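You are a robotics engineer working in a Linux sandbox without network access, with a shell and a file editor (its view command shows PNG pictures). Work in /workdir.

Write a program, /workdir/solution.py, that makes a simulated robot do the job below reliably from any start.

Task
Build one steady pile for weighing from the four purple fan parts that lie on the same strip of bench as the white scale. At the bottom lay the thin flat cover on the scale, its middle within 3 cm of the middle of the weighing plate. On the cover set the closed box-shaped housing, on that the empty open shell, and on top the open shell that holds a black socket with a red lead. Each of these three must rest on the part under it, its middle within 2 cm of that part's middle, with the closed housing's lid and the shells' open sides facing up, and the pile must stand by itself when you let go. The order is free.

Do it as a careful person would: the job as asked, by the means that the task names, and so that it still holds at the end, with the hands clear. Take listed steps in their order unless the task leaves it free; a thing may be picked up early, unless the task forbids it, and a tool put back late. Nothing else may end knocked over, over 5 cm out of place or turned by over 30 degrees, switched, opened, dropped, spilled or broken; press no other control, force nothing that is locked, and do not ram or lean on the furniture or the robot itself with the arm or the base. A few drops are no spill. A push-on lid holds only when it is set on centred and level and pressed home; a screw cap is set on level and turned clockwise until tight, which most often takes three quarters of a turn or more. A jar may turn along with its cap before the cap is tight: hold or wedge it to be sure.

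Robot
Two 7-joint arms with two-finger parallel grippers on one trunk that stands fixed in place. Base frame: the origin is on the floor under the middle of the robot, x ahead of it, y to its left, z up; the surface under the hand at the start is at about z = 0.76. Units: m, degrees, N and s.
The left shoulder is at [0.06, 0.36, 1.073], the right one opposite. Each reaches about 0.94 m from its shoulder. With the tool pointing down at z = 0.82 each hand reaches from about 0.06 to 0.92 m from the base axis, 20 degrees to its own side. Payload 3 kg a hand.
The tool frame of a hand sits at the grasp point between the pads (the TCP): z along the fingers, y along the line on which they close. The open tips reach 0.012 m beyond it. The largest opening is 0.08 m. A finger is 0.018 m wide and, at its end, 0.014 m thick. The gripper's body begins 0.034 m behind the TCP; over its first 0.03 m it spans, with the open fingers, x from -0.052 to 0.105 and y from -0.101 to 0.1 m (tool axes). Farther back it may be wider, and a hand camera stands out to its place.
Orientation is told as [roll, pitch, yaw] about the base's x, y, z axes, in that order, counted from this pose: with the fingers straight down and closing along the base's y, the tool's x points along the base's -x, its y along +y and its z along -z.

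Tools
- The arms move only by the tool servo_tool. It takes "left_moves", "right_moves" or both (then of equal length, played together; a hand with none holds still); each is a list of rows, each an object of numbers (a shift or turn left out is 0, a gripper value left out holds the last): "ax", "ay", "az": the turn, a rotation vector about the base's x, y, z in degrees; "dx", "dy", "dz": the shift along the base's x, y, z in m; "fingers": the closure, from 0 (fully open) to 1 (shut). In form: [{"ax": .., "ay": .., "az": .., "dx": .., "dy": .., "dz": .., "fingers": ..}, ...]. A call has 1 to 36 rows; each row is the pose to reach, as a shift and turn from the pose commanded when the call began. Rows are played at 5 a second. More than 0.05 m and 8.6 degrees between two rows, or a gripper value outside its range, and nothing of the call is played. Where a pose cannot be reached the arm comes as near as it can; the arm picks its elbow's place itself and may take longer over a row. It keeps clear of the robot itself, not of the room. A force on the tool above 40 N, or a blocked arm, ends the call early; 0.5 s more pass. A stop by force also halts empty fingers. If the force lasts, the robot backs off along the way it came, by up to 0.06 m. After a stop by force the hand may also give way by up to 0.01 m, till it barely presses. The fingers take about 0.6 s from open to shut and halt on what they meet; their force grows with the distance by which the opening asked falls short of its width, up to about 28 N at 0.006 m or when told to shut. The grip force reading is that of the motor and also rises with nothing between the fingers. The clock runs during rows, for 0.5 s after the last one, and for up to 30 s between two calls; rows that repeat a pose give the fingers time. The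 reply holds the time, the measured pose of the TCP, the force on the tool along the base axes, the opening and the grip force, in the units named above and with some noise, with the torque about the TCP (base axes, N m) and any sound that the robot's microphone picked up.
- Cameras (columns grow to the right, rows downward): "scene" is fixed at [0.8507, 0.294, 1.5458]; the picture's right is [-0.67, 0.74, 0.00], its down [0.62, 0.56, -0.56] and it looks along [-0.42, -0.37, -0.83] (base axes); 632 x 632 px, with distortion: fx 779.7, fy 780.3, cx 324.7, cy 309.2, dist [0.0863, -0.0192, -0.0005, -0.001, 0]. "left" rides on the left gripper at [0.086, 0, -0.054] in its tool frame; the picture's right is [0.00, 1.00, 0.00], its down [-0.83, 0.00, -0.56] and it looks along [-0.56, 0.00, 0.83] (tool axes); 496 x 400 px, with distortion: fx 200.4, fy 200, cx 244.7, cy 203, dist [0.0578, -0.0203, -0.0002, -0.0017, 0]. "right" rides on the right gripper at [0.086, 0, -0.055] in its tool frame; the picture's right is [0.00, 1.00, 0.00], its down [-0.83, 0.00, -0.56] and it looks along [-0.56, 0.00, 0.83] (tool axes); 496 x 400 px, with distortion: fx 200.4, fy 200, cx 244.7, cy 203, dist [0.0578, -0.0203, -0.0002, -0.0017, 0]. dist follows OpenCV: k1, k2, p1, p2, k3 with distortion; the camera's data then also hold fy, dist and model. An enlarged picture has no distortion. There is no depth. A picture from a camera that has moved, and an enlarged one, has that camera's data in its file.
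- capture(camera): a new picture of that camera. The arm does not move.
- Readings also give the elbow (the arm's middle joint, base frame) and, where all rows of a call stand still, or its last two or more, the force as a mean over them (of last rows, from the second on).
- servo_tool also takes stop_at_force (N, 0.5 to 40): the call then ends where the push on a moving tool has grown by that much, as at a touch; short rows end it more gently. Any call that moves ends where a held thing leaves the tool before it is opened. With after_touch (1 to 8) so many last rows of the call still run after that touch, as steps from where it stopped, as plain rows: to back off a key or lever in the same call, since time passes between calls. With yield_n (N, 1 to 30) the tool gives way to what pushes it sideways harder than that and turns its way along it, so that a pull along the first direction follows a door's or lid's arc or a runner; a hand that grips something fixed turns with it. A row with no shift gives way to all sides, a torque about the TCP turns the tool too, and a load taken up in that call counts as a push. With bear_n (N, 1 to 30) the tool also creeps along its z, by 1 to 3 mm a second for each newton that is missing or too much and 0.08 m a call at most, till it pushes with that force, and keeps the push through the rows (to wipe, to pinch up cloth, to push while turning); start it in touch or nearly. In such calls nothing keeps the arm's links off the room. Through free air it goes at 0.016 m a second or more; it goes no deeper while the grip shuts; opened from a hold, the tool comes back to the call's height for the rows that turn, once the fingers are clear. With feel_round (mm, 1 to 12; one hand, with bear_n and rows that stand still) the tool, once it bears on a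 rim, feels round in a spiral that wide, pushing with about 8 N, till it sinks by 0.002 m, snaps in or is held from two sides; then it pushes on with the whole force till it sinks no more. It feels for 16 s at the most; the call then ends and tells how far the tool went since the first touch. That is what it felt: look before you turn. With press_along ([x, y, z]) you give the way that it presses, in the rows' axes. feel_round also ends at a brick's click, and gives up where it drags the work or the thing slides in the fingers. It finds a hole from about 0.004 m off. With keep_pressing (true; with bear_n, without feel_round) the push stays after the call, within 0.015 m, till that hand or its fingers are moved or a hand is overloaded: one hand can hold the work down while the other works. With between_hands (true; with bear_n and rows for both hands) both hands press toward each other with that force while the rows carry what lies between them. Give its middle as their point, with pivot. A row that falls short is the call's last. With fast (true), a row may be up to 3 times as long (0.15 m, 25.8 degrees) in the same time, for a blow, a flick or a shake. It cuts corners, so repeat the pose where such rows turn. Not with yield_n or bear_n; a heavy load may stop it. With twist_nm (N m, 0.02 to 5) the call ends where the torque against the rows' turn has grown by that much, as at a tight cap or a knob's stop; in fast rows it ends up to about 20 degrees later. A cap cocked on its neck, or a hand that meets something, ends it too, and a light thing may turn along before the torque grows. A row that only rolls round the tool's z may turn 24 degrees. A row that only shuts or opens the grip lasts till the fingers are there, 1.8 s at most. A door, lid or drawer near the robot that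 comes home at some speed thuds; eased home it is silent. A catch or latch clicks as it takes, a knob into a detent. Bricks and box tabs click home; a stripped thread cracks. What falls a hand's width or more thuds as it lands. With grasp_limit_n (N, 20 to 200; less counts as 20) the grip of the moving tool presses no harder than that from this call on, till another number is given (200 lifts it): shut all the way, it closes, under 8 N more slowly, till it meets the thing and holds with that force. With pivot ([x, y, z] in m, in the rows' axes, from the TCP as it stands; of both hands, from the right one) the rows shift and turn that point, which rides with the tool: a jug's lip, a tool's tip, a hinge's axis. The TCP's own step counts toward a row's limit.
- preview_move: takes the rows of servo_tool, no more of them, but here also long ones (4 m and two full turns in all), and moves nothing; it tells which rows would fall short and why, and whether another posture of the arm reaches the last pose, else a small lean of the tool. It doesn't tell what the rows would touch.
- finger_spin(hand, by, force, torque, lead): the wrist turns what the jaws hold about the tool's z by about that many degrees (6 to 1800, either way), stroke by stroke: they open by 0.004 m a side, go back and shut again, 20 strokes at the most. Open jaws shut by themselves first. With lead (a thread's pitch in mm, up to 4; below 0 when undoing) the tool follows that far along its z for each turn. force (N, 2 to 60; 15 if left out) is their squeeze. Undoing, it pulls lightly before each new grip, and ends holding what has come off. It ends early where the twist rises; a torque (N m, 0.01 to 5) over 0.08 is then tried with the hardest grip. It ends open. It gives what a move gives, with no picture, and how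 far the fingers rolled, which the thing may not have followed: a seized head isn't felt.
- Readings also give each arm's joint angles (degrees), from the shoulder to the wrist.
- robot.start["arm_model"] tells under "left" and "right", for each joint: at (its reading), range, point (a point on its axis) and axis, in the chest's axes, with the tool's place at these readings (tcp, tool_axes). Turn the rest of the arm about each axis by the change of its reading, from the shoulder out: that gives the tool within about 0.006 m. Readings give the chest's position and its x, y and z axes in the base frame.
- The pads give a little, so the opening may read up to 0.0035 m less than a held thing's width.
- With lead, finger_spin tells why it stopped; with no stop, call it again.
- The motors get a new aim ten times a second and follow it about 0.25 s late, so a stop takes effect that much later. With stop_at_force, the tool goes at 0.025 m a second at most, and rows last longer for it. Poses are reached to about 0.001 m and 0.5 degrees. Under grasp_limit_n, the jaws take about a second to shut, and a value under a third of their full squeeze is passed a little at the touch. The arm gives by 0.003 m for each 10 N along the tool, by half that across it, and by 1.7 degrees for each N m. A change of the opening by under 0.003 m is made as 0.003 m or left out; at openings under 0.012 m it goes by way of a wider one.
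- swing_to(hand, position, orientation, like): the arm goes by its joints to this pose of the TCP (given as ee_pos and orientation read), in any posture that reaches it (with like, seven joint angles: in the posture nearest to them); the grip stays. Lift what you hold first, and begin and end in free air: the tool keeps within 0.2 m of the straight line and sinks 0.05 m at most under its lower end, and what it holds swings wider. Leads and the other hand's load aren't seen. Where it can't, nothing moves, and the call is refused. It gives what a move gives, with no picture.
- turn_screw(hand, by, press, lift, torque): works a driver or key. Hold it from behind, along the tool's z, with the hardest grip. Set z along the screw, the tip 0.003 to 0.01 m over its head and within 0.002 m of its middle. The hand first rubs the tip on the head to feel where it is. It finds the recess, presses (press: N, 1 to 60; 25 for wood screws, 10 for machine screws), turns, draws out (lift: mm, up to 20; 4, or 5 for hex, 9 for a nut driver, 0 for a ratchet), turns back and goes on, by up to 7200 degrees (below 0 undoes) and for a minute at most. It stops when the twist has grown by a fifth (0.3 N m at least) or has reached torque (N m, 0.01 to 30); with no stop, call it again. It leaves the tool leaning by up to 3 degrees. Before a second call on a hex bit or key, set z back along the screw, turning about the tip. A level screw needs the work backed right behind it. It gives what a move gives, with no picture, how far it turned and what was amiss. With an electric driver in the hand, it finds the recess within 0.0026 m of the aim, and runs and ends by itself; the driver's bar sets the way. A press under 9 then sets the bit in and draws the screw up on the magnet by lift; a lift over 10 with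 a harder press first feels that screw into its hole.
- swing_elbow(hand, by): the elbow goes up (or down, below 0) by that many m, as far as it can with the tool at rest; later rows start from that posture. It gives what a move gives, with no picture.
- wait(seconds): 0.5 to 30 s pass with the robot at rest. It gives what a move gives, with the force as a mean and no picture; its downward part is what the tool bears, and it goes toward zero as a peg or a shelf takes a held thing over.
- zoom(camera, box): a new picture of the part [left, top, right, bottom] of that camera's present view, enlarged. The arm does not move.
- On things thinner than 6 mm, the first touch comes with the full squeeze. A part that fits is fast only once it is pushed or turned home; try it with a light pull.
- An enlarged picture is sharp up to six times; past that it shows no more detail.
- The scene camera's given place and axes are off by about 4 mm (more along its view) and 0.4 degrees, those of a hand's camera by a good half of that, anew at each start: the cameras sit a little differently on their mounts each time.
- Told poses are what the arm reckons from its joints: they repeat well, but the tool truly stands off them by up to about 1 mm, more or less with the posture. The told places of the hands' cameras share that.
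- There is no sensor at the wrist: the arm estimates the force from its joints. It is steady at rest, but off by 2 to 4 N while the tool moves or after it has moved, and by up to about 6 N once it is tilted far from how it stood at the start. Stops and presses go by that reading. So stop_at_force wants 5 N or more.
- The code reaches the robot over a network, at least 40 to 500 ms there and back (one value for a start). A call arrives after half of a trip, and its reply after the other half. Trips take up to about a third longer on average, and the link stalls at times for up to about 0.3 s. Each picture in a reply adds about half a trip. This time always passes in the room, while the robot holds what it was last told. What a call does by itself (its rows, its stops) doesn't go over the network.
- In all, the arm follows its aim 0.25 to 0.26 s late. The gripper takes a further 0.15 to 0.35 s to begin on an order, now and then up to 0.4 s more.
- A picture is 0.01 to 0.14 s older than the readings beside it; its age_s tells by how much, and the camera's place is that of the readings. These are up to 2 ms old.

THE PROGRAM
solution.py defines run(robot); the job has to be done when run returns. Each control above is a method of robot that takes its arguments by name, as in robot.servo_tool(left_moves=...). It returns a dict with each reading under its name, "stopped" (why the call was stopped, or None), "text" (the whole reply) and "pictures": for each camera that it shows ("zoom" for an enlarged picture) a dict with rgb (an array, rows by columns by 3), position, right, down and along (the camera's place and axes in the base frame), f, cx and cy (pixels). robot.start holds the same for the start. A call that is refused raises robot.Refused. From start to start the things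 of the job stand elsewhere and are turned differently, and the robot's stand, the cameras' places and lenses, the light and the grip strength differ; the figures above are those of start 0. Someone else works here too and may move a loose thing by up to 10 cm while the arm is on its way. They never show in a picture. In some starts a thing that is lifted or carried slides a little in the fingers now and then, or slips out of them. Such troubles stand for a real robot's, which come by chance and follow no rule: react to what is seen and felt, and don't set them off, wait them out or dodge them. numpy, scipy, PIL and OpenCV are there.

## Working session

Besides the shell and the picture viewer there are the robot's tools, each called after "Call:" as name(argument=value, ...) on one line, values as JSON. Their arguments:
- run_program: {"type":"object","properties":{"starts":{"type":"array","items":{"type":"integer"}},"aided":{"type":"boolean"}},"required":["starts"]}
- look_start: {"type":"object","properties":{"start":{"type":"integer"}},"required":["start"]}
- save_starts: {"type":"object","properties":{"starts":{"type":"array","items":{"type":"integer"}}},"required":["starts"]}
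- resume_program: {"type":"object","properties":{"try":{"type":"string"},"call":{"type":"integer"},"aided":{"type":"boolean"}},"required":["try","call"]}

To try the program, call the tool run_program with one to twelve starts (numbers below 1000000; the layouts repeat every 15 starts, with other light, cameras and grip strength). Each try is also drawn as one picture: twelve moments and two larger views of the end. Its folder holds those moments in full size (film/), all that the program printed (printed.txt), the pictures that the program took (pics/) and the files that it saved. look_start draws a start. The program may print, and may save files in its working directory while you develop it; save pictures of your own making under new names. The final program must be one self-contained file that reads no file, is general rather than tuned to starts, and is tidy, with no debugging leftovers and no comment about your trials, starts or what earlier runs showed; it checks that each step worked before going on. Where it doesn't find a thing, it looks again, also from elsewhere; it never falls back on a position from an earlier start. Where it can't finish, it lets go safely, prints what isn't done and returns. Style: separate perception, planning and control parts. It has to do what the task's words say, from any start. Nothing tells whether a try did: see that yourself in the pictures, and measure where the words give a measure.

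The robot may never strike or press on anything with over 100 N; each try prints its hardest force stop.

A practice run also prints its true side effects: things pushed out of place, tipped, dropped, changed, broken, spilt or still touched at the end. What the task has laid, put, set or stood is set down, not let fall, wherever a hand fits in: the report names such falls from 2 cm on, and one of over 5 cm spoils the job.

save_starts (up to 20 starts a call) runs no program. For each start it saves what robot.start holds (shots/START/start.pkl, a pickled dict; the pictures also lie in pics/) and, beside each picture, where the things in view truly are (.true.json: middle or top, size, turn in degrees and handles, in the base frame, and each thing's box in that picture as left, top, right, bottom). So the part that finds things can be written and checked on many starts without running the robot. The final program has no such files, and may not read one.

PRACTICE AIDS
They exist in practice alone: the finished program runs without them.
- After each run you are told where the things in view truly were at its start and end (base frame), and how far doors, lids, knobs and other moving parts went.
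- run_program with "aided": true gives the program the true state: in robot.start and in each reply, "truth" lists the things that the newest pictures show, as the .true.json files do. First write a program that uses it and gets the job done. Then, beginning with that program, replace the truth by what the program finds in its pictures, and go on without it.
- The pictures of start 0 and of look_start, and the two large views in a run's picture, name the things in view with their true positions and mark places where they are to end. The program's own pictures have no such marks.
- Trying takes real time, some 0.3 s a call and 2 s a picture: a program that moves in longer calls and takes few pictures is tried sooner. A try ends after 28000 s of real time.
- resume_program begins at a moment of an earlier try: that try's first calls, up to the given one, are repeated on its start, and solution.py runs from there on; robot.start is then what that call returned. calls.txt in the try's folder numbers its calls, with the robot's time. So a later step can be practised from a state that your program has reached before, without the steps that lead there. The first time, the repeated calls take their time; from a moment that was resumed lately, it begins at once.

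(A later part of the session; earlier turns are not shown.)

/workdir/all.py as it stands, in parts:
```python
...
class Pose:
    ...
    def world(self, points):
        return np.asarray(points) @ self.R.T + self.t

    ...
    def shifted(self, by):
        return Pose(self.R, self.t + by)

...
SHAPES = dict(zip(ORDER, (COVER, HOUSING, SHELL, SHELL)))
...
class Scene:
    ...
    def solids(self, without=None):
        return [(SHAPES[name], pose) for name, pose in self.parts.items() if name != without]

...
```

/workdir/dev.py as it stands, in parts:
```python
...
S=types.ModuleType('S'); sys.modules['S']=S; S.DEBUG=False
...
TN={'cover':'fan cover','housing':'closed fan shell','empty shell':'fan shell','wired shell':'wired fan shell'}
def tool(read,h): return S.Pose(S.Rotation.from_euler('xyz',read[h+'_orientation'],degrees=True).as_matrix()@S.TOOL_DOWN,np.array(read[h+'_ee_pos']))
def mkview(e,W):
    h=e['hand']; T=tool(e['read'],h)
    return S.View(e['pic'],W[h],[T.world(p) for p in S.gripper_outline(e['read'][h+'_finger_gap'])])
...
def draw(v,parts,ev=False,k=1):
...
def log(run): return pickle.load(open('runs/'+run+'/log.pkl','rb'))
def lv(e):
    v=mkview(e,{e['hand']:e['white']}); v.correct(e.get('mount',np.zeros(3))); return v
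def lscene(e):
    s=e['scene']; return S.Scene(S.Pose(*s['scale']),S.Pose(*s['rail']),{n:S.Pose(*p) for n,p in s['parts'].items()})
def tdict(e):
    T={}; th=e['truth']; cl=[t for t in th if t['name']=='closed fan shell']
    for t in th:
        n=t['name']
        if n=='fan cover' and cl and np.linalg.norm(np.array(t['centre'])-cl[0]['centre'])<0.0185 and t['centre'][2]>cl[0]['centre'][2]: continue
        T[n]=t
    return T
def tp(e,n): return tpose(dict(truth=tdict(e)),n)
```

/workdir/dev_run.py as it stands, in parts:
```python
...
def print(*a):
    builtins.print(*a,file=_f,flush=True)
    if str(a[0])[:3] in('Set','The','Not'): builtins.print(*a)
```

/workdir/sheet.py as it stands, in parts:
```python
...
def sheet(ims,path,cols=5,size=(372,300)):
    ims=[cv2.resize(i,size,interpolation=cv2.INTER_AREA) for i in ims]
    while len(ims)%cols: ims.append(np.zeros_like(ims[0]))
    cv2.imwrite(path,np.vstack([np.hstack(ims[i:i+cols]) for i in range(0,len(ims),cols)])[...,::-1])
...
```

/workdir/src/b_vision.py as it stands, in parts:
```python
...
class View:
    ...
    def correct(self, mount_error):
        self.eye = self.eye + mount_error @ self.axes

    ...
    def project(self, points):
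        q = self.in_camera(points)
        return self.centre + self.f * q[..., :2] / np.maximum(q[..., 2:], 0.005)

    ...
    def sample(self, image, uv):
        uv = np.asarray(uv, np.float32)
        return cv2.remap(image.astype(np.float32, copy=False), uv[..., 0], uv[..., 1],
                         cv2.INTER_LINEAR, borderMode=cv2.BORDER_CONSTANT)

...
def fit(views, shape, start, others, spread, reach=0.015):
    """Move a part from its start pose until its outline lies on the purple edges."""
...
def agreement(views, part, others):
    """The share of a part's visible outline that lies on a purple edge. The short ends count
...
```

```bash
cd /workdir && cat runs/010_start13/dbg.txt | cut -c1-170 | head -150; ls runs/010_start13
```

```text
   scale 0.65 [0.36, 0.01]
   identify [('wired shell', 32.5, 5, 86), ('empty shell', 28.6, 5, 86), ('cover', 27.2, 180, 90), ('cover', 26.2, 6, 90)]
   confirm 0.027 0.97 [ 0. -3.  0.]
   found wired shell [ 0.586 -0.311  0.773] [-3.141  1.342  1.361]
   identify [('housing', 40.6, 4, 87), ('empty shell', 34.5, 5, 86), ('empty shell', 33.9, 4, -94), ('cover', 31.8, 175, 89)]
   confirm 0.033 0.98 [ 1. -2.  0.]
   found housing [ 0.686 -0.221  0.777] [-2.896  1.33   1.434]
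   identify [('cover', 26.3, 0, 90), ('cover', 23.0, 180, 90), ('cover', 16.3, 0, -90), ('cover', 12.4, 180, -90)]
   confirm 0.006 0.99 [ 0. -0. -0.]
   found cover [0.524 0.113 0.763] [-0.486  1.256  0.435]
   identify [('empty shell', 37.6, 0, 90), ('empty shell', 30.8, 4, -90), ('empty shell', 22.0, 86, -90), ('empty shell', 21.6, 90, 91)]
   confirm 0.027 0.98 [ 0. -0. -0.]
   found empty shell [0.686 0.12  0.773] [ 0.141  0.266 -0.409]
84 Carry cover [0.524 0.113 0.763] (array([89.863, -0.   ]), array([0.524, 0.108, 0.772]), 0.064)
   confirm 0.006 0.97 [-0. -0. -0.]
   confirm 0.006 0.94 [ 0. -0. -0.]
   grip at [0.524 0.107 0.773] [-4.493  0.747  9.995]
Note: DROP cover 0.75
Setback: the cover slipped out of the fingers.
   scale 0.61 [0.36, 0.01]
   confirm 0.033 0.93 [-1.  2.  0.]
   confirm 0.027 0.86 [-0.  2.  0.]
   confirm 0.027 1.00 [-1.  2. -0.]
   identify [('cover', 28.2, 0, 22), ('cover', 25.4, 180, 21), ('cover', 17.6, 0, -158), ('cover', 14.4, 180, -157)]
   confirm 0.006 0.99 [-0.  0. -0.]
   found cover [ 0.596 -0.008  0.781] [ 0.029 -0.278 -0.709]
139 Carry cover [ 0.596 -0.008  0.781] (array([22.392, -0.   ]), array([ 0.592, -0.01 ,  0.79 ]), 0.064)
   confirm 0.006 0.95 [-0.  1. -0.]
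   confirm 0.006 0.96 [-0. -0. -0.]
   grip at [ 0.592 -0.009  0.792] [-4.466  0.268 10.697]
   laid [ 0.185 -0.489 -0.489]
   scale 0.62 [0.35, 0.01]
   confirm 0.006 0.98 [-1.  3.  0.]
   tipped cover 0.9 1.5
   confirm 0.033 0.94 [0. 0. 0.]
   confirm 0.027 0.87 [ 0. -0.  0.]
   confirm 0.027 1.00 [-0.  0. -0.]
173 Carry housing [ 0.685 -0.219  0.777] (array([-92.427,  -0.   ]), array([ 0.685, -0.224,  0.776]), 0.064)
   confirm 0.033 0.99 [3. 1. 0.]
   confirm 0.033 0.92 [ 1. -1.  0.]
   grip at [ 0.688 -0.223  0.776] [ 4.122  1.293 -0.884]
Note: DROP housing 0.78
Setback: the housing slipped out of the fingers.
   scale 0.58 [0.44, 0.05]
   confirm 0.006 0.77 [0. 1. 0.]
   tipped cover 0.2 1.7
   confirm 0.027 0.83 [-0.  1.  0.]
   confirm 0.027 1.00 [-0. -1. -0.]
   identify [('housing', 34.4, 9, 158), ('housing', 30.6, 170, 158), ('housing', 30.0, 99, 160), ('housing', 29.9, 98, -22)]
   confirm 0.033 0.96 [-4. -1. -0.]
   found housing [ 0.631 -0.092  0.801] [-3.313  1.259  0.851]
223 Carry housing [ 0.631 -0.092  0.801] (array([-21.931,  -0.   ]), array([ 0.636, -0.094,  0.799]), 0.069)
   confirm 0.033 0.93 [-1.  4.  0.]
   confirm 0.033 0.72 [ 0.  4. -0.]
Setback: the housing is not where it was.
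   scale 0.59 [0.45, 0.05]
   confirm 0.006 0.77 [-0.  0.  0.]
   tipped cover 0.2 1.6
   confirm 0.027 0.85 [-0. -0.  0.]
   confirm 0.027 1.00 [-0.  1. -0.]
   identify [('housing', 34.5, 10, 158), ('housing', 30.7, 170, 158), ('housing', 30.0, 99, 160), ('housing', 30.0, 99, -22)]
   confirm 0.033 0.96 [-4. -1. -0.]
   found housing [ 0.631 -0.092  0.801] [-3.381  1.179  0.823]
264 Carry housing [ 0.631 -0.092  0.801] (array([-21.93,  -0.  ]), array([ 0.636, -0.094,  0.799]), 0.069)
   confirm 0.033 0.93 [-1.  4. -0.]
   confirm 0.033 0.79 [ 0.  3. -0.]
   grip at [ 0.635 -0.09   0.798] [ 5.192  2.417 -2.235]
   laid [0.57  1.171 2.717]
   scale 0.6 [0.46, 0.0]
   confirm 0.033 0.99 [1. 4. 0.]
   tipped housing 0.6 1.2
   confirm 0.027 0.86 [0. 1. 0.]
   confirm 0.027 0.99 [ 0. -0. -0.]
302 Carry empty shell [0.685 0.123 0.773] (array([-90.691,  -0.   ]), array([0.685, 0.118, 0.775]), 0.064)
   confirm 0.027 0.97 [ 0. -3. -0.]
   confirm 0.027 0.77 [-2.  0. -0.]
   grip at [0.685 0.115 0.775] [ 5.129 -2.014  1.564]
Note: DROP empty shell 0.52
Setback: the empty shell slipped out of the fingers.
   scale 0.62 [0.45, 0.01]
   confirm 0.033 0.99 [0. 0. 0.]
   tipped housing 0.9 1.7
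   confirm 0.027 1.00 [ 0.  0. -0.]
   identify [('empty shell', 37.6, 0, 168), ('empty shell', 31.4, 0, -11), ('empty shell', 1.7, 90, -121), ('empty shell', 1.6, 90, -121)]
   confirm 0.027 0.97 [-0.  0. -0.]
   found empty shell [0.66  0.068 0.773] [-0.098 -0.324 -0.765]
350 Drag empty shell [0.66  0.068 0.773] (array([-11.599,  -0.   ]), array([0.665, 0.067, 0.799]), 0.028)
   confirm 0.027 0.93 [ 0. -0. -0.]
   scale 0.61 [0.43, 0.01]
   confirm 0.033 0.99 [-0. -0.  0.]
   tipped housing 1.3 1.6
   confirm 0.027 1.00 [-0. -0. -0.]
   identify [('empty shell', 38.8, 0, 167), ('empty shell', 32.9, 0, -13), ('empty shell', -0.2, 90, -78), ('empty shell', -0.3, 90, -90)]
   confirm 0.027 0.99 [ 0. -0. -0.]
   found empty shell [0.659 0.094 0.773] [-0.088 -0.169 -0.954]
392 Drag empty shell [0.659 0.094 0.773] (array([-13.018,  -0.   ]), array([0.664, 0.092, 0.799]), 0.028)
   confirm 0.027 0.94 [ 1.  0. -0.]
   scale 0.6 [0.44, 0.01]
   confirm 0.033 0.99 [ 0. -0.  0.]
   tipped housing 0.9 1.4
   confirm 0.027 1.00 [ 0.  0. -0.]
   identify [('empty shell', 38.7, 0, 167), ('empty shell', 32.8, 5, -13), ('empty shell', -0.1, 90, -95), ('empty shell', -0.3, 90, -98)]
   confirm 0.027 0.99 [ 0.  0. -0.]
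   found empty shell [0.665 0.097 0.773] [ 0.044 -0.253 -1.018]
434 Carry empty shell [0.665 0.097 0.773] (array([-13.19,  -0.  ]), array([0.67 , 0.096, 0.775]), 0.064)
   confirm 0.027 0.94 [-0.  0. -0.]
   confirm 0.027 0.67 [-0.  2. -0.]
Setback: the empty shell is not where it was.
   scale 0.62 [0.45, 0.01]
   confirm 0.033 0.99 [-0.  0.  0.]
   tipped housing 1.3 1.6
   confirm 0.027 1.00 [ 0. -0. -0.]
   identify [('empty shell', 39.3, 0, 167), ('empty shell', 33.1, 0, -13), ('empty shell', -0.3, 90, -76), ('empty shell', -0.4, 90, -92)]
   confirm 0.027 1.00 [ 0. -0. -0.]
   found empty shell [0.665 0.097 0.773] [-0.141  0.179 -0.613]
474 Carry empty shell [0.665 0.097 0.773] (array([-13.229,  -0.   ]), array([0.67 , 0.096, 0.775]), 0.064)
   confirm 0.027 0.97 [-1.  0. -0.]
   confirm 0.027 0.72 [ 0.  2. -0.]
Setback: the empty shell is not where it was.
   scale 0.64 [0.44, 0.01]
   confirm 0.033 0.94 [0. 0. 0.]
   tipped housing 0.7 2.2
   confirm 0.027 1.00 [ 0. -0. -0.]
   identify [('empty shell', 39.9, 0, 167), ('empty shell', 33.4, 0, -13), ('empty shell', 0.6, 87, -53), ('empty shell', -0.1, 90, -76)]
   confirm 0.027 0.99 [ 0.  0. -0.]
   found empty shell [0.665 0.097 0.773] [ 0.127 -0.032 -0.675]
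513 Drag empty shell [0.665 0.097 0.773] (array([-13.256,  -0.   ]), array([0.67 , 0.096, 0.799]), 0.028)
   confirm 0.027 0.95 [-0.  0. -0.]
   scale 0.64 [0.45, 0.0]
   confirm 0.033 0.95 [ 0. -0.  0.]
   tipped housing 0.8 2.2
   confirm 0.027 1.00 [-0.  0. -0.]
   identify [('empty shell', 40.2, 0, 167), ('empty shell', 33.5, 0, -13), ('empty shell', 0.1, 94, -47), ('empty shell', 0.0, 90, -85)]
   confirm 0.027 0.99 [ 0.  0. -0.]
   found empty shell [0.672 0.097 0.773] [ 0.07  -0.063 -0.63 ]
554 Carry empty shell [0.672 0.097 0.773] (array([-13.339,  -0.   ]), array([0.677, 0.096, 0.775]), 0.064)
   confirm 0.027 0.99 [-1.  0. -0.]
   confirm 0.027 0.96 [ 1.  1. -0.]
   grip at [0.677 0.096 0.774] [5.252 0.559 0.558]
Note: DROP empty shell 0.83
Setback: the empty shell slipped out of the fingers.
   scale 0.64 [0.43, 0.0]
   confirm 0.033 0.95 [-1. -0.  0.]
   tipped housing 0.9 2.5
   confirm 0.027 1.00 [ 0. -0. -0.]
   identify [('empty shell', 40.8, 0, -179), ('empty shell', 34.5, 0, 1), ('empty shell', 0.8, 80, -24)]
   confirm 0.027 0.99 [ 0. -0. -0.]
   found empty shell [0.63  0.114 0.773] [-0.219  0.32  -0.178]
606 Carry empty shell [0.63  0.114 0.773] (array([ 1.528, -0.   ]), array([0.635, 0.114, 0.775]), 0.064)
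   confirm 0.027 0.99 [-1.  0. -0.]
calls.txt
dbg.txt
film
film.png
log.pkl
pics
printed.txt
solution.py
```

```bash
cd /workdir && cat sheet.py; cat > t8.py <<'E'
from dev import *
L=log('010_start13'); ims=[]
for i,e in enumerate(L):
    if e['tag'].startswith('check/pick'):
        v=lv(e); sc=lscene(e); T=tool(e['read'],e['hand'])
        n=min(sc.parts,key=lambda n:np.linalg.norm(sc.parts[n].t-T.t))
        p=S.fit([v],S.SHAPES[n],sc.parts[n],sc.solids(n),S.RESTING)
        a=S.agreement([v],(S.SHAPES[n],p),sc.solids(n))
        print(i,n,round(a,2),e['mount']*1000,(p.t-tp(e,n).t)*1000)
        if a<0.8: ims+= [e['pic']['rgb'],draw(v,[(S.SHAPES[n],p)],True)]
sheet(ims[:8],4)
E
python t8.py
```

```text
import pickle,sys,numpy as np,cv2
def sheet(ims,path,cols=5,size=(372,300)):
    ims=[cv2.resize(i,size,interpolation=cv2.INTER_AREA) for i in ims]
    while len(ims)%cols: ims.append(np.zeros_like(ims[0]))
    cv2.imwrite(path,np.vstack([np.hstack(ims[i:i+cols]) for i in range(0,len(ims),cols)])[...,::-1])
def label(im,t):
    im=np.ascontiguousarray(im); cv2.putText(im,t,(4,392),0,0.6,(255,255,0),2); return im
if __name__=='__main__':
    L=pickle.load(open(sys.argv[1]+'/log.pkl','rb'))
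    idx=eval(sys.argv[2])
    sheet([label(L[i]['pic']['rgb'].copy(),f"{i} {L[i]['tag']}") for i in idx],'v/a.png')
15 cover 0.94 [-0.3  1.5  0. ] [ 0.2 -1.2 -0.2]
22 cover 0.96 [-0.3  1.5  0. ] [ 0.  -0.2 -0.1]
26 housing 0.92 [0. 0. 0.] [3.9 1.2 0.8]
33 housing 0.72 [0. 0. 0.] [0.1 7.5 6.4]
40 housing 0.79 [0. 0. 0.] [0.  6.2 6.2]
44 empty shell 0.77 [-0.3  1.5  0. ] [-1.8 -0.2 -0.1]
63 empty shell 0.67 [-0.3  1.3 -1. ] [-0.4  1.4 -0.1]
70 empty shell 0.72 [-0.4  1.4 -1.6] [-0.2  1.2 -0.1]
83 empty shell 0.96 [-0.2  1.4 -2.9] [ 0.3  0.6 -0.1]
90 empty shell 0.96 [-0.5  1.7 -3.1] [ 1.   0.5 -0.1]
94 wired shell 1.0 [0. 0. 0.] [-2.7 -3.2 -0.2]Traceback (most recent call last):
  File "/workdir/t8.py", line 11, in <module>
    sheet(ims[:8],4)
    ~~~~~^^^^^^^^^^^
  File "/workdir/sheet.py", line 5, in sheet
    cv2.imwrite(path,np.vstack([np.hstack(ims[i:i+cols]) for i in range(0,len(ims),cols)])[...,::-1])
    ~~~~~~~~~~~^^^^^^^^^^^^^^^^^^^^^^^^^^^^^^^^^^^^^^^^^^^^^^^^^^^^^^^^^^^^^^^^^^^^^^^^^^^^^^^^^^^^^^
cv2.error: OpenCV(4.12.0) :-1: error: (-5:Bad argument) in function 'imwrite'
> Overload resolution failed:
>  - Expected 'filename' to be a str or path-like object
>  - Expected 'filename' to be a str or path-like object
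```

```bash
cd /workdir && cat > t8.py <<'E'
from dev import *
from multiprocessing import Pool
def raw(e): return mkview(e,{e['hand']:e['white']})
def cal(views,part,zs,its):
    shape,pose=part; tot=np.zeros(3)
    for _ in range(its):
        sp=(0.01,0.01,zs,0.02,0.02,5)
        sh=[S.fit([v],shape,pose,[],sp,reach=0.008).t-pose.t for v in views]
        M=np.vstack([np.c_[np.eye(3)[:,:2],-v.axes.T] for v in views])
        x=np.linalg.lstsq(M,np.concatenate(sh),rcond=None)[0]
        for v in views: v.correct(x[2:])
        tot+=x[2:]; pose=pose.shifted([*x[:2],0])
    for v in views: v.correct(-tot)
    return tot
def one(run):
    L=log(run); out=[]
    ins=[i for i,e in enumerate(L) if e['tag'].startswith('inspect')][:12:3]
    C={}
    for zs,its in((0.0004,1),(0.005,2)):
        for i in ins:
            vs=[raw(e) for e in L[i:i+3]]; e=L[i+1]
            v=vs[1]; spot=v.eye+v.axes[2]*0.26
            n=min((n for n in TN if TN[n] in tdict(e)),key=lambda n:np.linalg.norm(tp(e,n).t-spot))
            c=cal(vs,(S.SHAPES[n],tp(e,n)),zs,its); C.setdefault((zs,e['hand']),[]).append(c)
            out.append(f"{run} {zs} {e['hand']:5} {n:12} {c*1000}")
    for i,e in enumerate(L):
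        if e['tag'].startswith('check/pick'):
            sc=lscene(e); T=tool(e['read'],e['hand'])
            n=min(sc.parts,key=lambda n:np.linalg.norm(sc.parts[n].t-T.t))
            if sc.parts[n].tilt>1 or sc.parts[n].t[2]>0.78: continue
            s=f"   {i:3} {e['hand']:5} {n:12}"
            for zs,fz in((0.0004,0.00005),(0.0004,0.003),(0.005,0.00005),(0.005,0.003)):
                v=raw(e); v.correct(np.mean(C[zs,e['hand']],axis=0))
                p=S.fit([v],S.SHAPES[n],sc.parts[n],sc.solids(n),(0.03,0.03,fz,0.02,0.02,30))
                s+=f" | {S.agreement([v],(S.SHAPES[n],p),sc.solids(n)):.2f} "+' '.join(f'{x:4.1f}' for x in (p.t-tp(e,n).t)*1000)
            out.append(s)
    return out
for o in Pool(4).map(one,['009_start2','009_start3','009_start4','009_start8','010_start13','010_start1','010_start9','010_start26']): print('\n'.join(o))
E
nproc; OMP_NUM_THREADS=1 python t8.py
```

```text
2
009_start2 0.0004 right housing      [0.9 1.5 0.3]
009_start2 0.0004 left  empty shell  [ 0.6  0.2 -0.6]
009_start2 0.0004 right wired shell  [0.4 1.8 0.6]
009_start2 0.0004 left  cover        [ 0.8  0.1 -0.4]
009_start2 0.005 right housing      [ 0.9  1.6 -3.1]
009_start2 0.005 left  empty shell  [ 0.8  0.6 -4.8]
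009_start2 0.005 right wired shell  [ 0.4  2.3 -3.9]
009_start2 0.005 left  cover        [ 0.9  0.2 -3.3]
    15 left  cover        | 0.96  0.1  0.7 -0.0 | 1.00  0.1  2.4 -2.7 | 1.00 -0.0  0.8  0.0 | 1.00 -0.0  0.6  0.3
    20 right housing      | 0.47 -2.2 -6.2 -0.1 | 1.00  0.2 -4.0 -3.5 | 1.00  0.2 -2.0 -0.1 | 1.00  0.2 -2.0 -0.1
    25 left  empty shell  | 0.85  1.6 -0.7 -0.1 | 1.00  0.5 -3.5 -4.8 | 1.00 -0.0 -1.1 -0.1 | 1.00  0.7 -1.7 -1.9
    30 right wired shell  | 0.98 -2.1  1.8 -0.0 | 1.00  0.4  2.6 -4.0 | 1.00  0.4  0.5 -0.0 | 1.00  0.4  0.6 -0.6
009_start3 0.0004 right housing      [-1.4  1.3  1.4]
009_start3 0.0004 right wired shell  [-1.6  2.1  1.6]
009_start3 0.0004 left  empty shell  [-2.1 -0.1 -0.5]
009_start3 0.0004 left  cover        [-2.2 -0.5 -0.4]
009_start3 0.005 right housing      [-1.4  1.3  3.5]
009_start3 0.005 right wired shell  [-1.6  2.1  2.7]
009_start3 0.005 left  empty shell  [-2.   0.2 -2.7]
009_start3 0.005 left  cover        [-2.2 -0.5 -0.9]
    15 left  cover        | 0.98 -0.6 -0.1  0.0 | 1.00 -0.6  0.5 -1.2 | 1.00 -0.7 -0.2  0.1 | 1.00 -0.7 -0.1  0.0
    20 right housing      | 1.00 -0.4 -2.3 -0.0 | 1.00 -0.4 -2.1  0.7 | 1.00 -0.3 -2.8 -0.0 | 1.00 -0.3 -3.0 -0.6
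    27 right housing      | 1.00 -0.5 -2.2  0.1 | 1.00 -0.4 -2.1  0.5 | 1.00 -0.4 -2.8  0.1 | 1.00 -0.4 -2.9 -0.8
    32 left  empty shell  | 0.94  0.9 -1.3  0.0 | 0.99 -0.5 -3.3 -3.5 | 0.99  0.2 -1.7  0.0 | 0.99 -0.4 -2.7 -2.4
    37 right wired shell  | 1.00  0.5 -0.8 -0.0 | 1.00  0.5 -1.0  0.7 | 1.00  0.5 -0.3 -0.0 | 1.00  0.5 -0.1 -0.6
009_start4 0.0004 right wired shell  [-1.7 -1.4 -0.9]
009_start4 0.0004 left  cover        [2.9 0.6 0.3]
009_start4 0.0004 left  cover        [2.9 0.6 0.2]
009_start4 0.0004 right housing      [-1.4 -2.3 -1.2]
009_start4 0.005 right wired shell  [-1.7 -1.3 -0.3]
009_start4 0.005 left  cover        [ 2.9  0.6 -0.3]
009_start4 0.005 left  cover        [ 2.9  0.6 -0.6]
009_start4 0.005 right housing      [-1.4 -2.3  0.4]
    15 left  cover        | 0.98 -0.6 -1.2  0.0 | 1.00 -0.6 -0.4 -1.3 | 0.98 -0.6 -1.3  0.0 | 1.00 -0.6 -0.8 -0.8
    20 right housing      | 1.00 -0.4 -0.4  0.1 | 1.00 -0.4 -0.7 -1.0 | 0.98 -0.2 -1.1  0.1 | 1.00 -0.4 -1.3 -1.8
    25 left  empty shell  | 0.86  0.3  0.4 -0.0 | 0.98  1.6 -1.5 -3.9 | 0.99  0.1 -0.3 -0.1 | 0.98  1.6 -1.1 -3.3
    30 right wired shell  | 1.00  1.7 -1.5  0.0 | 1.00  1.9 -1.2 -1.1 | 1.00  1.9 -1.1  0.0 | 1.00  1.8 -0.5 -1.9
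009_start8 0.0004 right wired shell  [-0.7  0.2 -0.1]
009_start8 0.0004 left  cover        [ 0.5 -0.5  0.7]
009_start8 0.0004 left  empty shell  [0.6 0.  0.8]
009_start8 0.0004 right housing      [-0.5 -0.3 -0.2]
009_start8 0.005 right wired shell  [-0.7  0.3 -1.1]
009_start8 0.005 left  cover        [ 0.6 -0.7  7.7]
009_start8 0.005 left  empty shell  [ 0.7 -0.3  5.7]
009_start8 0.005 right housing      [-0.5 -0.2 -0.1]
    15 left  cover        | 0.88 -1.6 -0.9  0.1 | 0.97 -0.5 -3.6  4.7 | 0.97 -0.5 -0.7  0.1 | 0.97 -0.5 -0.5 -0.3
    20 right housing      | 1.00 -1.4 -1.4  0.1 | 1.00 -1.7 -1.6 -1.2 | 1.00 -1.6 -1.2  0.1 | 1.00 -1.7 -1.4 -0.8
    25 left  empty shell  | 1.00 -0.6  1.2  0.0 | 1.00 -0.5  1.7  1.5 | 0.91  0.7  0.3 -0.0 | 0.99 -0.4 -1.4 -3.4
    30 right wired shell  | 1.00  0.2  0.5 -0.0 | 1.00  0.2  0.8 -1.4 | 1.00  0.2  0.4 -0.0 | 1.00  0.2  0.6 -1.0
010_start13 0.0004 right wired shell  [-3.   1.1  1.2]
010_start13 0.0004 right housing      [-2.9  0.4  1.1]
010_start13 0.0004 left  cover        [-0.5  1.3  0.5]
010_start13 0.0004 left  empty shell  [-0.3  1.5  0.4]
010_start13 0.005 right wired shell  [-3.   1.   3.7]
010_start13 0.005 right housing      [-2.7  0.5  4.3]
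010_start13 0.005 left  cover        [-0.4  1.4 -2.5]
010_start13 0.005 left  empty shell  [-0.2  2.  -4.3]
    15 left  cover        | 0.92  0.3 -1.3 -0.2 | 1.00  0.3  0.9 -4.0 | 0.98  0.2 -1.3 -0.2 | 1.00  0.2 -0.9 -0.7
    44 left  empty shell  | 0.76 -2.2 -0.1 -0.1 | 0.99 -0.0 -3.0 -5.5 | 0.99  0.7 -0.5 -0.1 | 0.99  0.1 -1.1 -2.3
    63 left  empty shell  | 0.66  0.4 -3.3 -0.1 | 0.97  3.0 -1.3 -6.1 | 0.95 -0.1 -0.8 -0.1 | 0.97  1.3 -0.7 -2.9
    70 left  empty shell  | 0.53  4.5  3.0 -0.1 | 0.97  3.1 -1.4 -6.2 | 0.88 -0.1 -0.4 -0.1 | 0.97  1.4 -0.9 -3.1
    83 left  empty shell  | 0.69  0.4  2.8 -0.1 | 0.97  3.5 -0.9 -6.4 | 0.99  0.9  0.5 -0.1 | 0.97  1.7 -0.4 -3.2
    90 left  empty shell  | 0.79  1.8  3.6 -0.1 | 0.97  4.1  0.3 -6.2 | 0.96  1.2  0.6 -0.1 | 0.97  2.2  0.4 -3.0
010_start1 0.0004 right wired shell  [1.2 0.2 0.6]
010_start1 0.0004 right housing      [ 1.3 -0.5  0.5]
010_start1 0.0004 left  cover        [-2.5 -1.2 -0.5]
010_start1 0.0004 left  empty shell  [-2.7 -0.9 -0.6]
010_start1 0.005 right wired shell  [1.2 0.1 2.7]
010_start1 0.005 right housing      [ 1.4 -0.5  3.7]
010_start1 0.005 left  cover        [-2.4 -1.3  1.1]
010_start1 0.005 left  empty shell  [-2.6 -0.8 -0.1]
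    15 left  cover        | 0.99  1.0  0.4  0.0 | 1.00  1.1 -0.1  0.8 | 1.00  1.0  0.4 -0.0 | 1.00  1.0  0.5 -0.1
    19 right housing      | 1.00  0.8 -0.4  0.2 | 1.00  0.9  0.0  1.5 | 1.00  0.8 -1.2  0.1 | 1.00  0.9 -1.4 -0.6
    30 left  empty shell  | 0.99 -0.9 -0.6 -0.0 | 0.99 -1.3 -1.0 -1.8 | 0.99 -0.7 -0.9 -0.0 | 0.99 -1.2 -1.6 -2.7
010_start9 0.0004 right wired shell  [0.3 0.6 1.1]
010_start9 0.0004 left  cover        [-1.  -0.   0.9]
010_start9 0.0004 right housing      [ 0.3 -0.2  0.9]
010_start9 0.0004 left  empty shell  [-1.4  0.1  0.8]
010_start9 0.005 right wired shell  [0.2 0.5 4.7]
010_start9 0.005 left  cover        [-1.  -0.2  6.5]
010_start9 0.005 right housing      [ 0.4 -0.2  5.1]
010_start9 0.005 left  empty shell  [-1.2  0.1  4.7]
    15 left  cover        | 0.97 -0.2 -1.0  0.1 | 0.97 -0.1 -3.3  4.0 | 0.97 -0.2 -0.7  0.1 | 0.97 -0.2 -0.7  0.1
    19 right housing      | 1.00  0.4 -0.8  0.2 | 1.00  0.5 -0.4  1.8 | 0.96 -0.6 -2.8  0.1 | 1.00  0.5 -2.4 -1.3
    30 left  empty shell  | 1.00  0.7  1.0  0.1 | 1.00  0.8  1.1  0.5 | 0.96  1.3  0.2  0.1 | 1.00  0.9 -1.4 -3.4
010_start26 0.0004 left  empty shell  [ 0.8  0.1 -0.4]
010_start26 0.0004 right housing      [-0.3 -4.  -1.2]
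010_start26 0.0004 left  cover        [ 0.7 -0.  -0.4]
010_start26 0.0004 right wired shell  [-0.3 -3.  -1. ]
010_start26 0.005 left  empty shell  [ 0.9  0.8 -5.2]
010_start26 0.005 right housing      [-0.  -3.8  5.3]
010_start26 0.005 left  cover        [ 0.8  0.1 -3.2]
010_start26 0.005 right wired shell  [-0.  -3.1  4.5]
    19 left  cover        | 0.98 -0.5  1.4 -0.1 | 1.00 -0.5  3.0 -2.8 | 1.00 -0.6  1.6 -0.1 | 1.00 -0.6  1.3  0.5
    30 right housing      | 0.97 -0.5  0.7  0.1 | 1.00 -0.9  1.5  2.4 | 0.99 -0.3 -1.1  0.1 | 1.00 -0.6 -1.9 -2.2
    34 left  empty shell  | 0.97 -1.4 -1.0 -0.1 | 1.00  0.6 -3.4 -5.0 | 0.99  0.2 -1.1 -0.1 | 1.00  0.8 -1.7 -1.9
```

```bash
cd /workdir && cat > t9.py <<'E'
from dev import *
L=log('009_start8'); ims=[]
for n in('empty shell','wired shell'):
    k=0
    for i,e in enumerate(L):
        if e['tag'].startswith('inspect') or e['tag'].startswith('check/approach'):
            v=lv(e)
            if TN[n] not in tdict(e): continue
            p=tp(e,n)
            if np.linalg.norm(v.project(p.t)-v.centre)>0.35*v.f or np.linalg.norm(v.eye-p.t)>0.3: continue
            y,x=np.mgrid[35:-35:-0.2,-60:60:0.2]*1e-3
            uv=v.project(p.world(np.dstack([x,y,0*x+0.0135])))
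            g=np.clip(v.sample(v.grey,uv)*1.5,0,255).astype('u1'); im=np.dstack([g]*3).copy()
            for a in range(-50,51,10): cv2.line(im,((a+60)*5,0),((a+60)*5,12),(255,255,0),1); cv2.putText(im,str(a),((a+60)*5-10,26),0,0.4,(255,255,0))
            for a in range(-20,21,10): cv2.line(im,(0,(35-a)*5),(12,(35-a)*5),(255,255,0),1)
            if k<3: ims.append(im); k+=1
sheet(ims,'v/a.png',3,(600,350))
E
python t9.py
```

```text
(no output)
```

View /workdir/v/a.png

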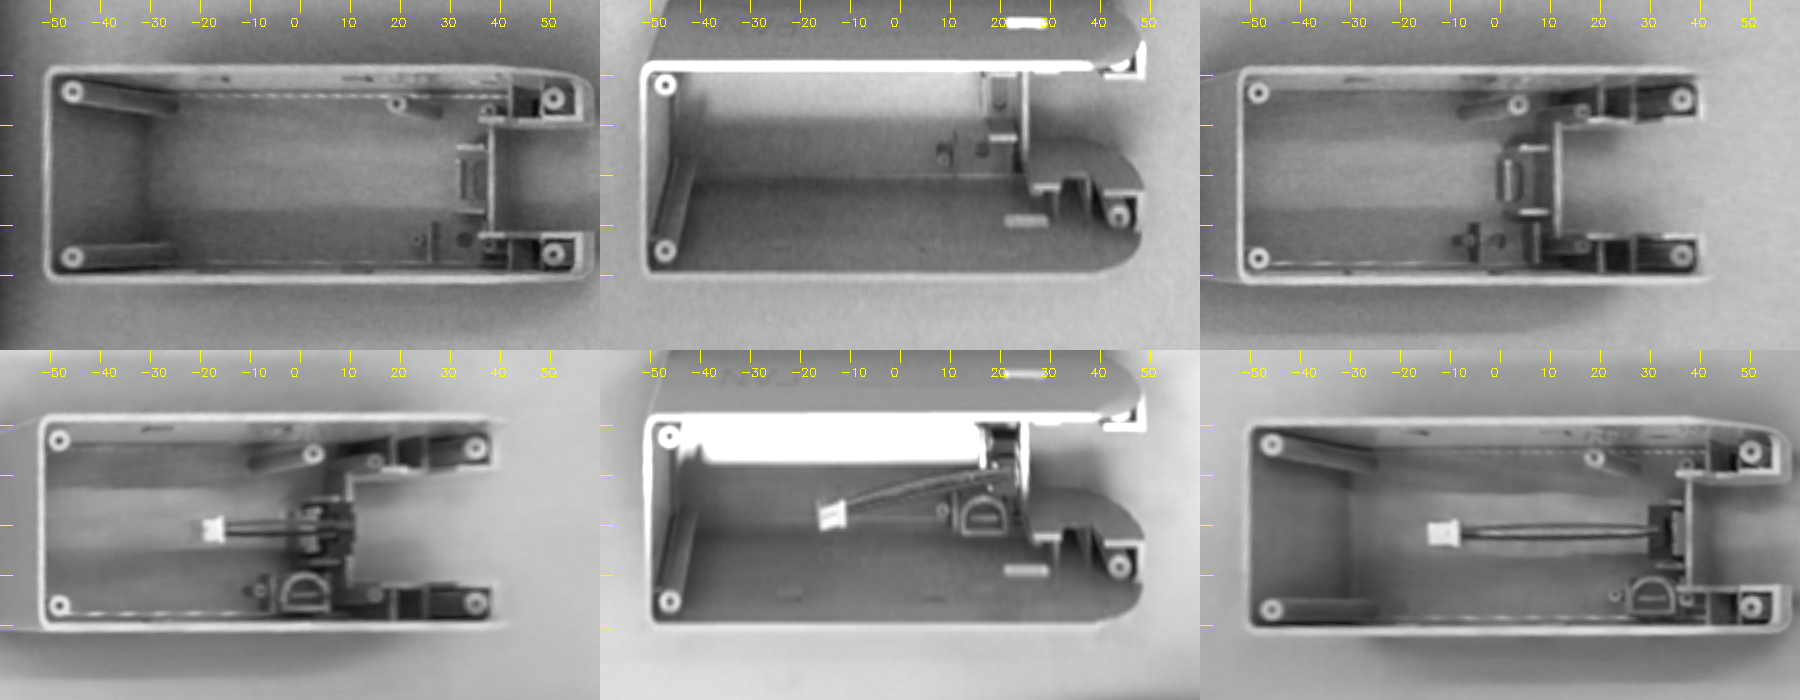

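```bash
cd /workdir && grep -n -B12 -A3 "farther" runs/010_start9/dbg.txt | cut -c1-220 | head -40; grep -n -i -B6 -A3 "refus" runs/010_start9/calls.txt | cut -c1-330 | head -30
```

```text
66-   confirm 0.027 1.00 [ 0. -0.  0.]
67-   identify [('housing', 42.0, 180, -1), ('housing', 41.9, 180, 179), ('empty shell', 39.4, 100, 180), ('empty shell', 39.2, 81, 0)]
68-   confirm 0.033 0.62 [-1. -2.  0.]
69-   found housing None [-1.262 -1.687 -0.749]
70-   identify [('housing', 35.9, 180, 47), ('empty shell', 34.6, 11, -121), ('housing', 34.5, 85, 37), ('empty shell', 34.2, 24, 61)]
71-   confirm 0.033 0.25 [ 1. -1. -0.]
72-   found housing None [-1.129 -2.401 -1.669]
73-   scale 0.67 [0.14, 0.0]
74-   confirm 0.027 0.96 [-0. -0.  0.]
75-   identify [('empty shell', 36.8, 72, -3), ('empty shell', 36.7, 78, 171), ('housing', 35.6, 77, -2), ('cover', 29.7, 15, -180)]
76-   confirm 0.027 0.42 [-0. -0. -0.]
77-   found empty shell None [-0.098 -0.011 -0.012]
78:Setback: row 1 steps farther than a row can; nothing moved.
79-Setback: the left hand could not reach [0.633 0.736 0.99 ].
80-Setback: the left hand could not reach [0.633 0.736 0.99 ].
81-Setback: the left hand could not reach [0.633 0.736 0.99 ].
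```

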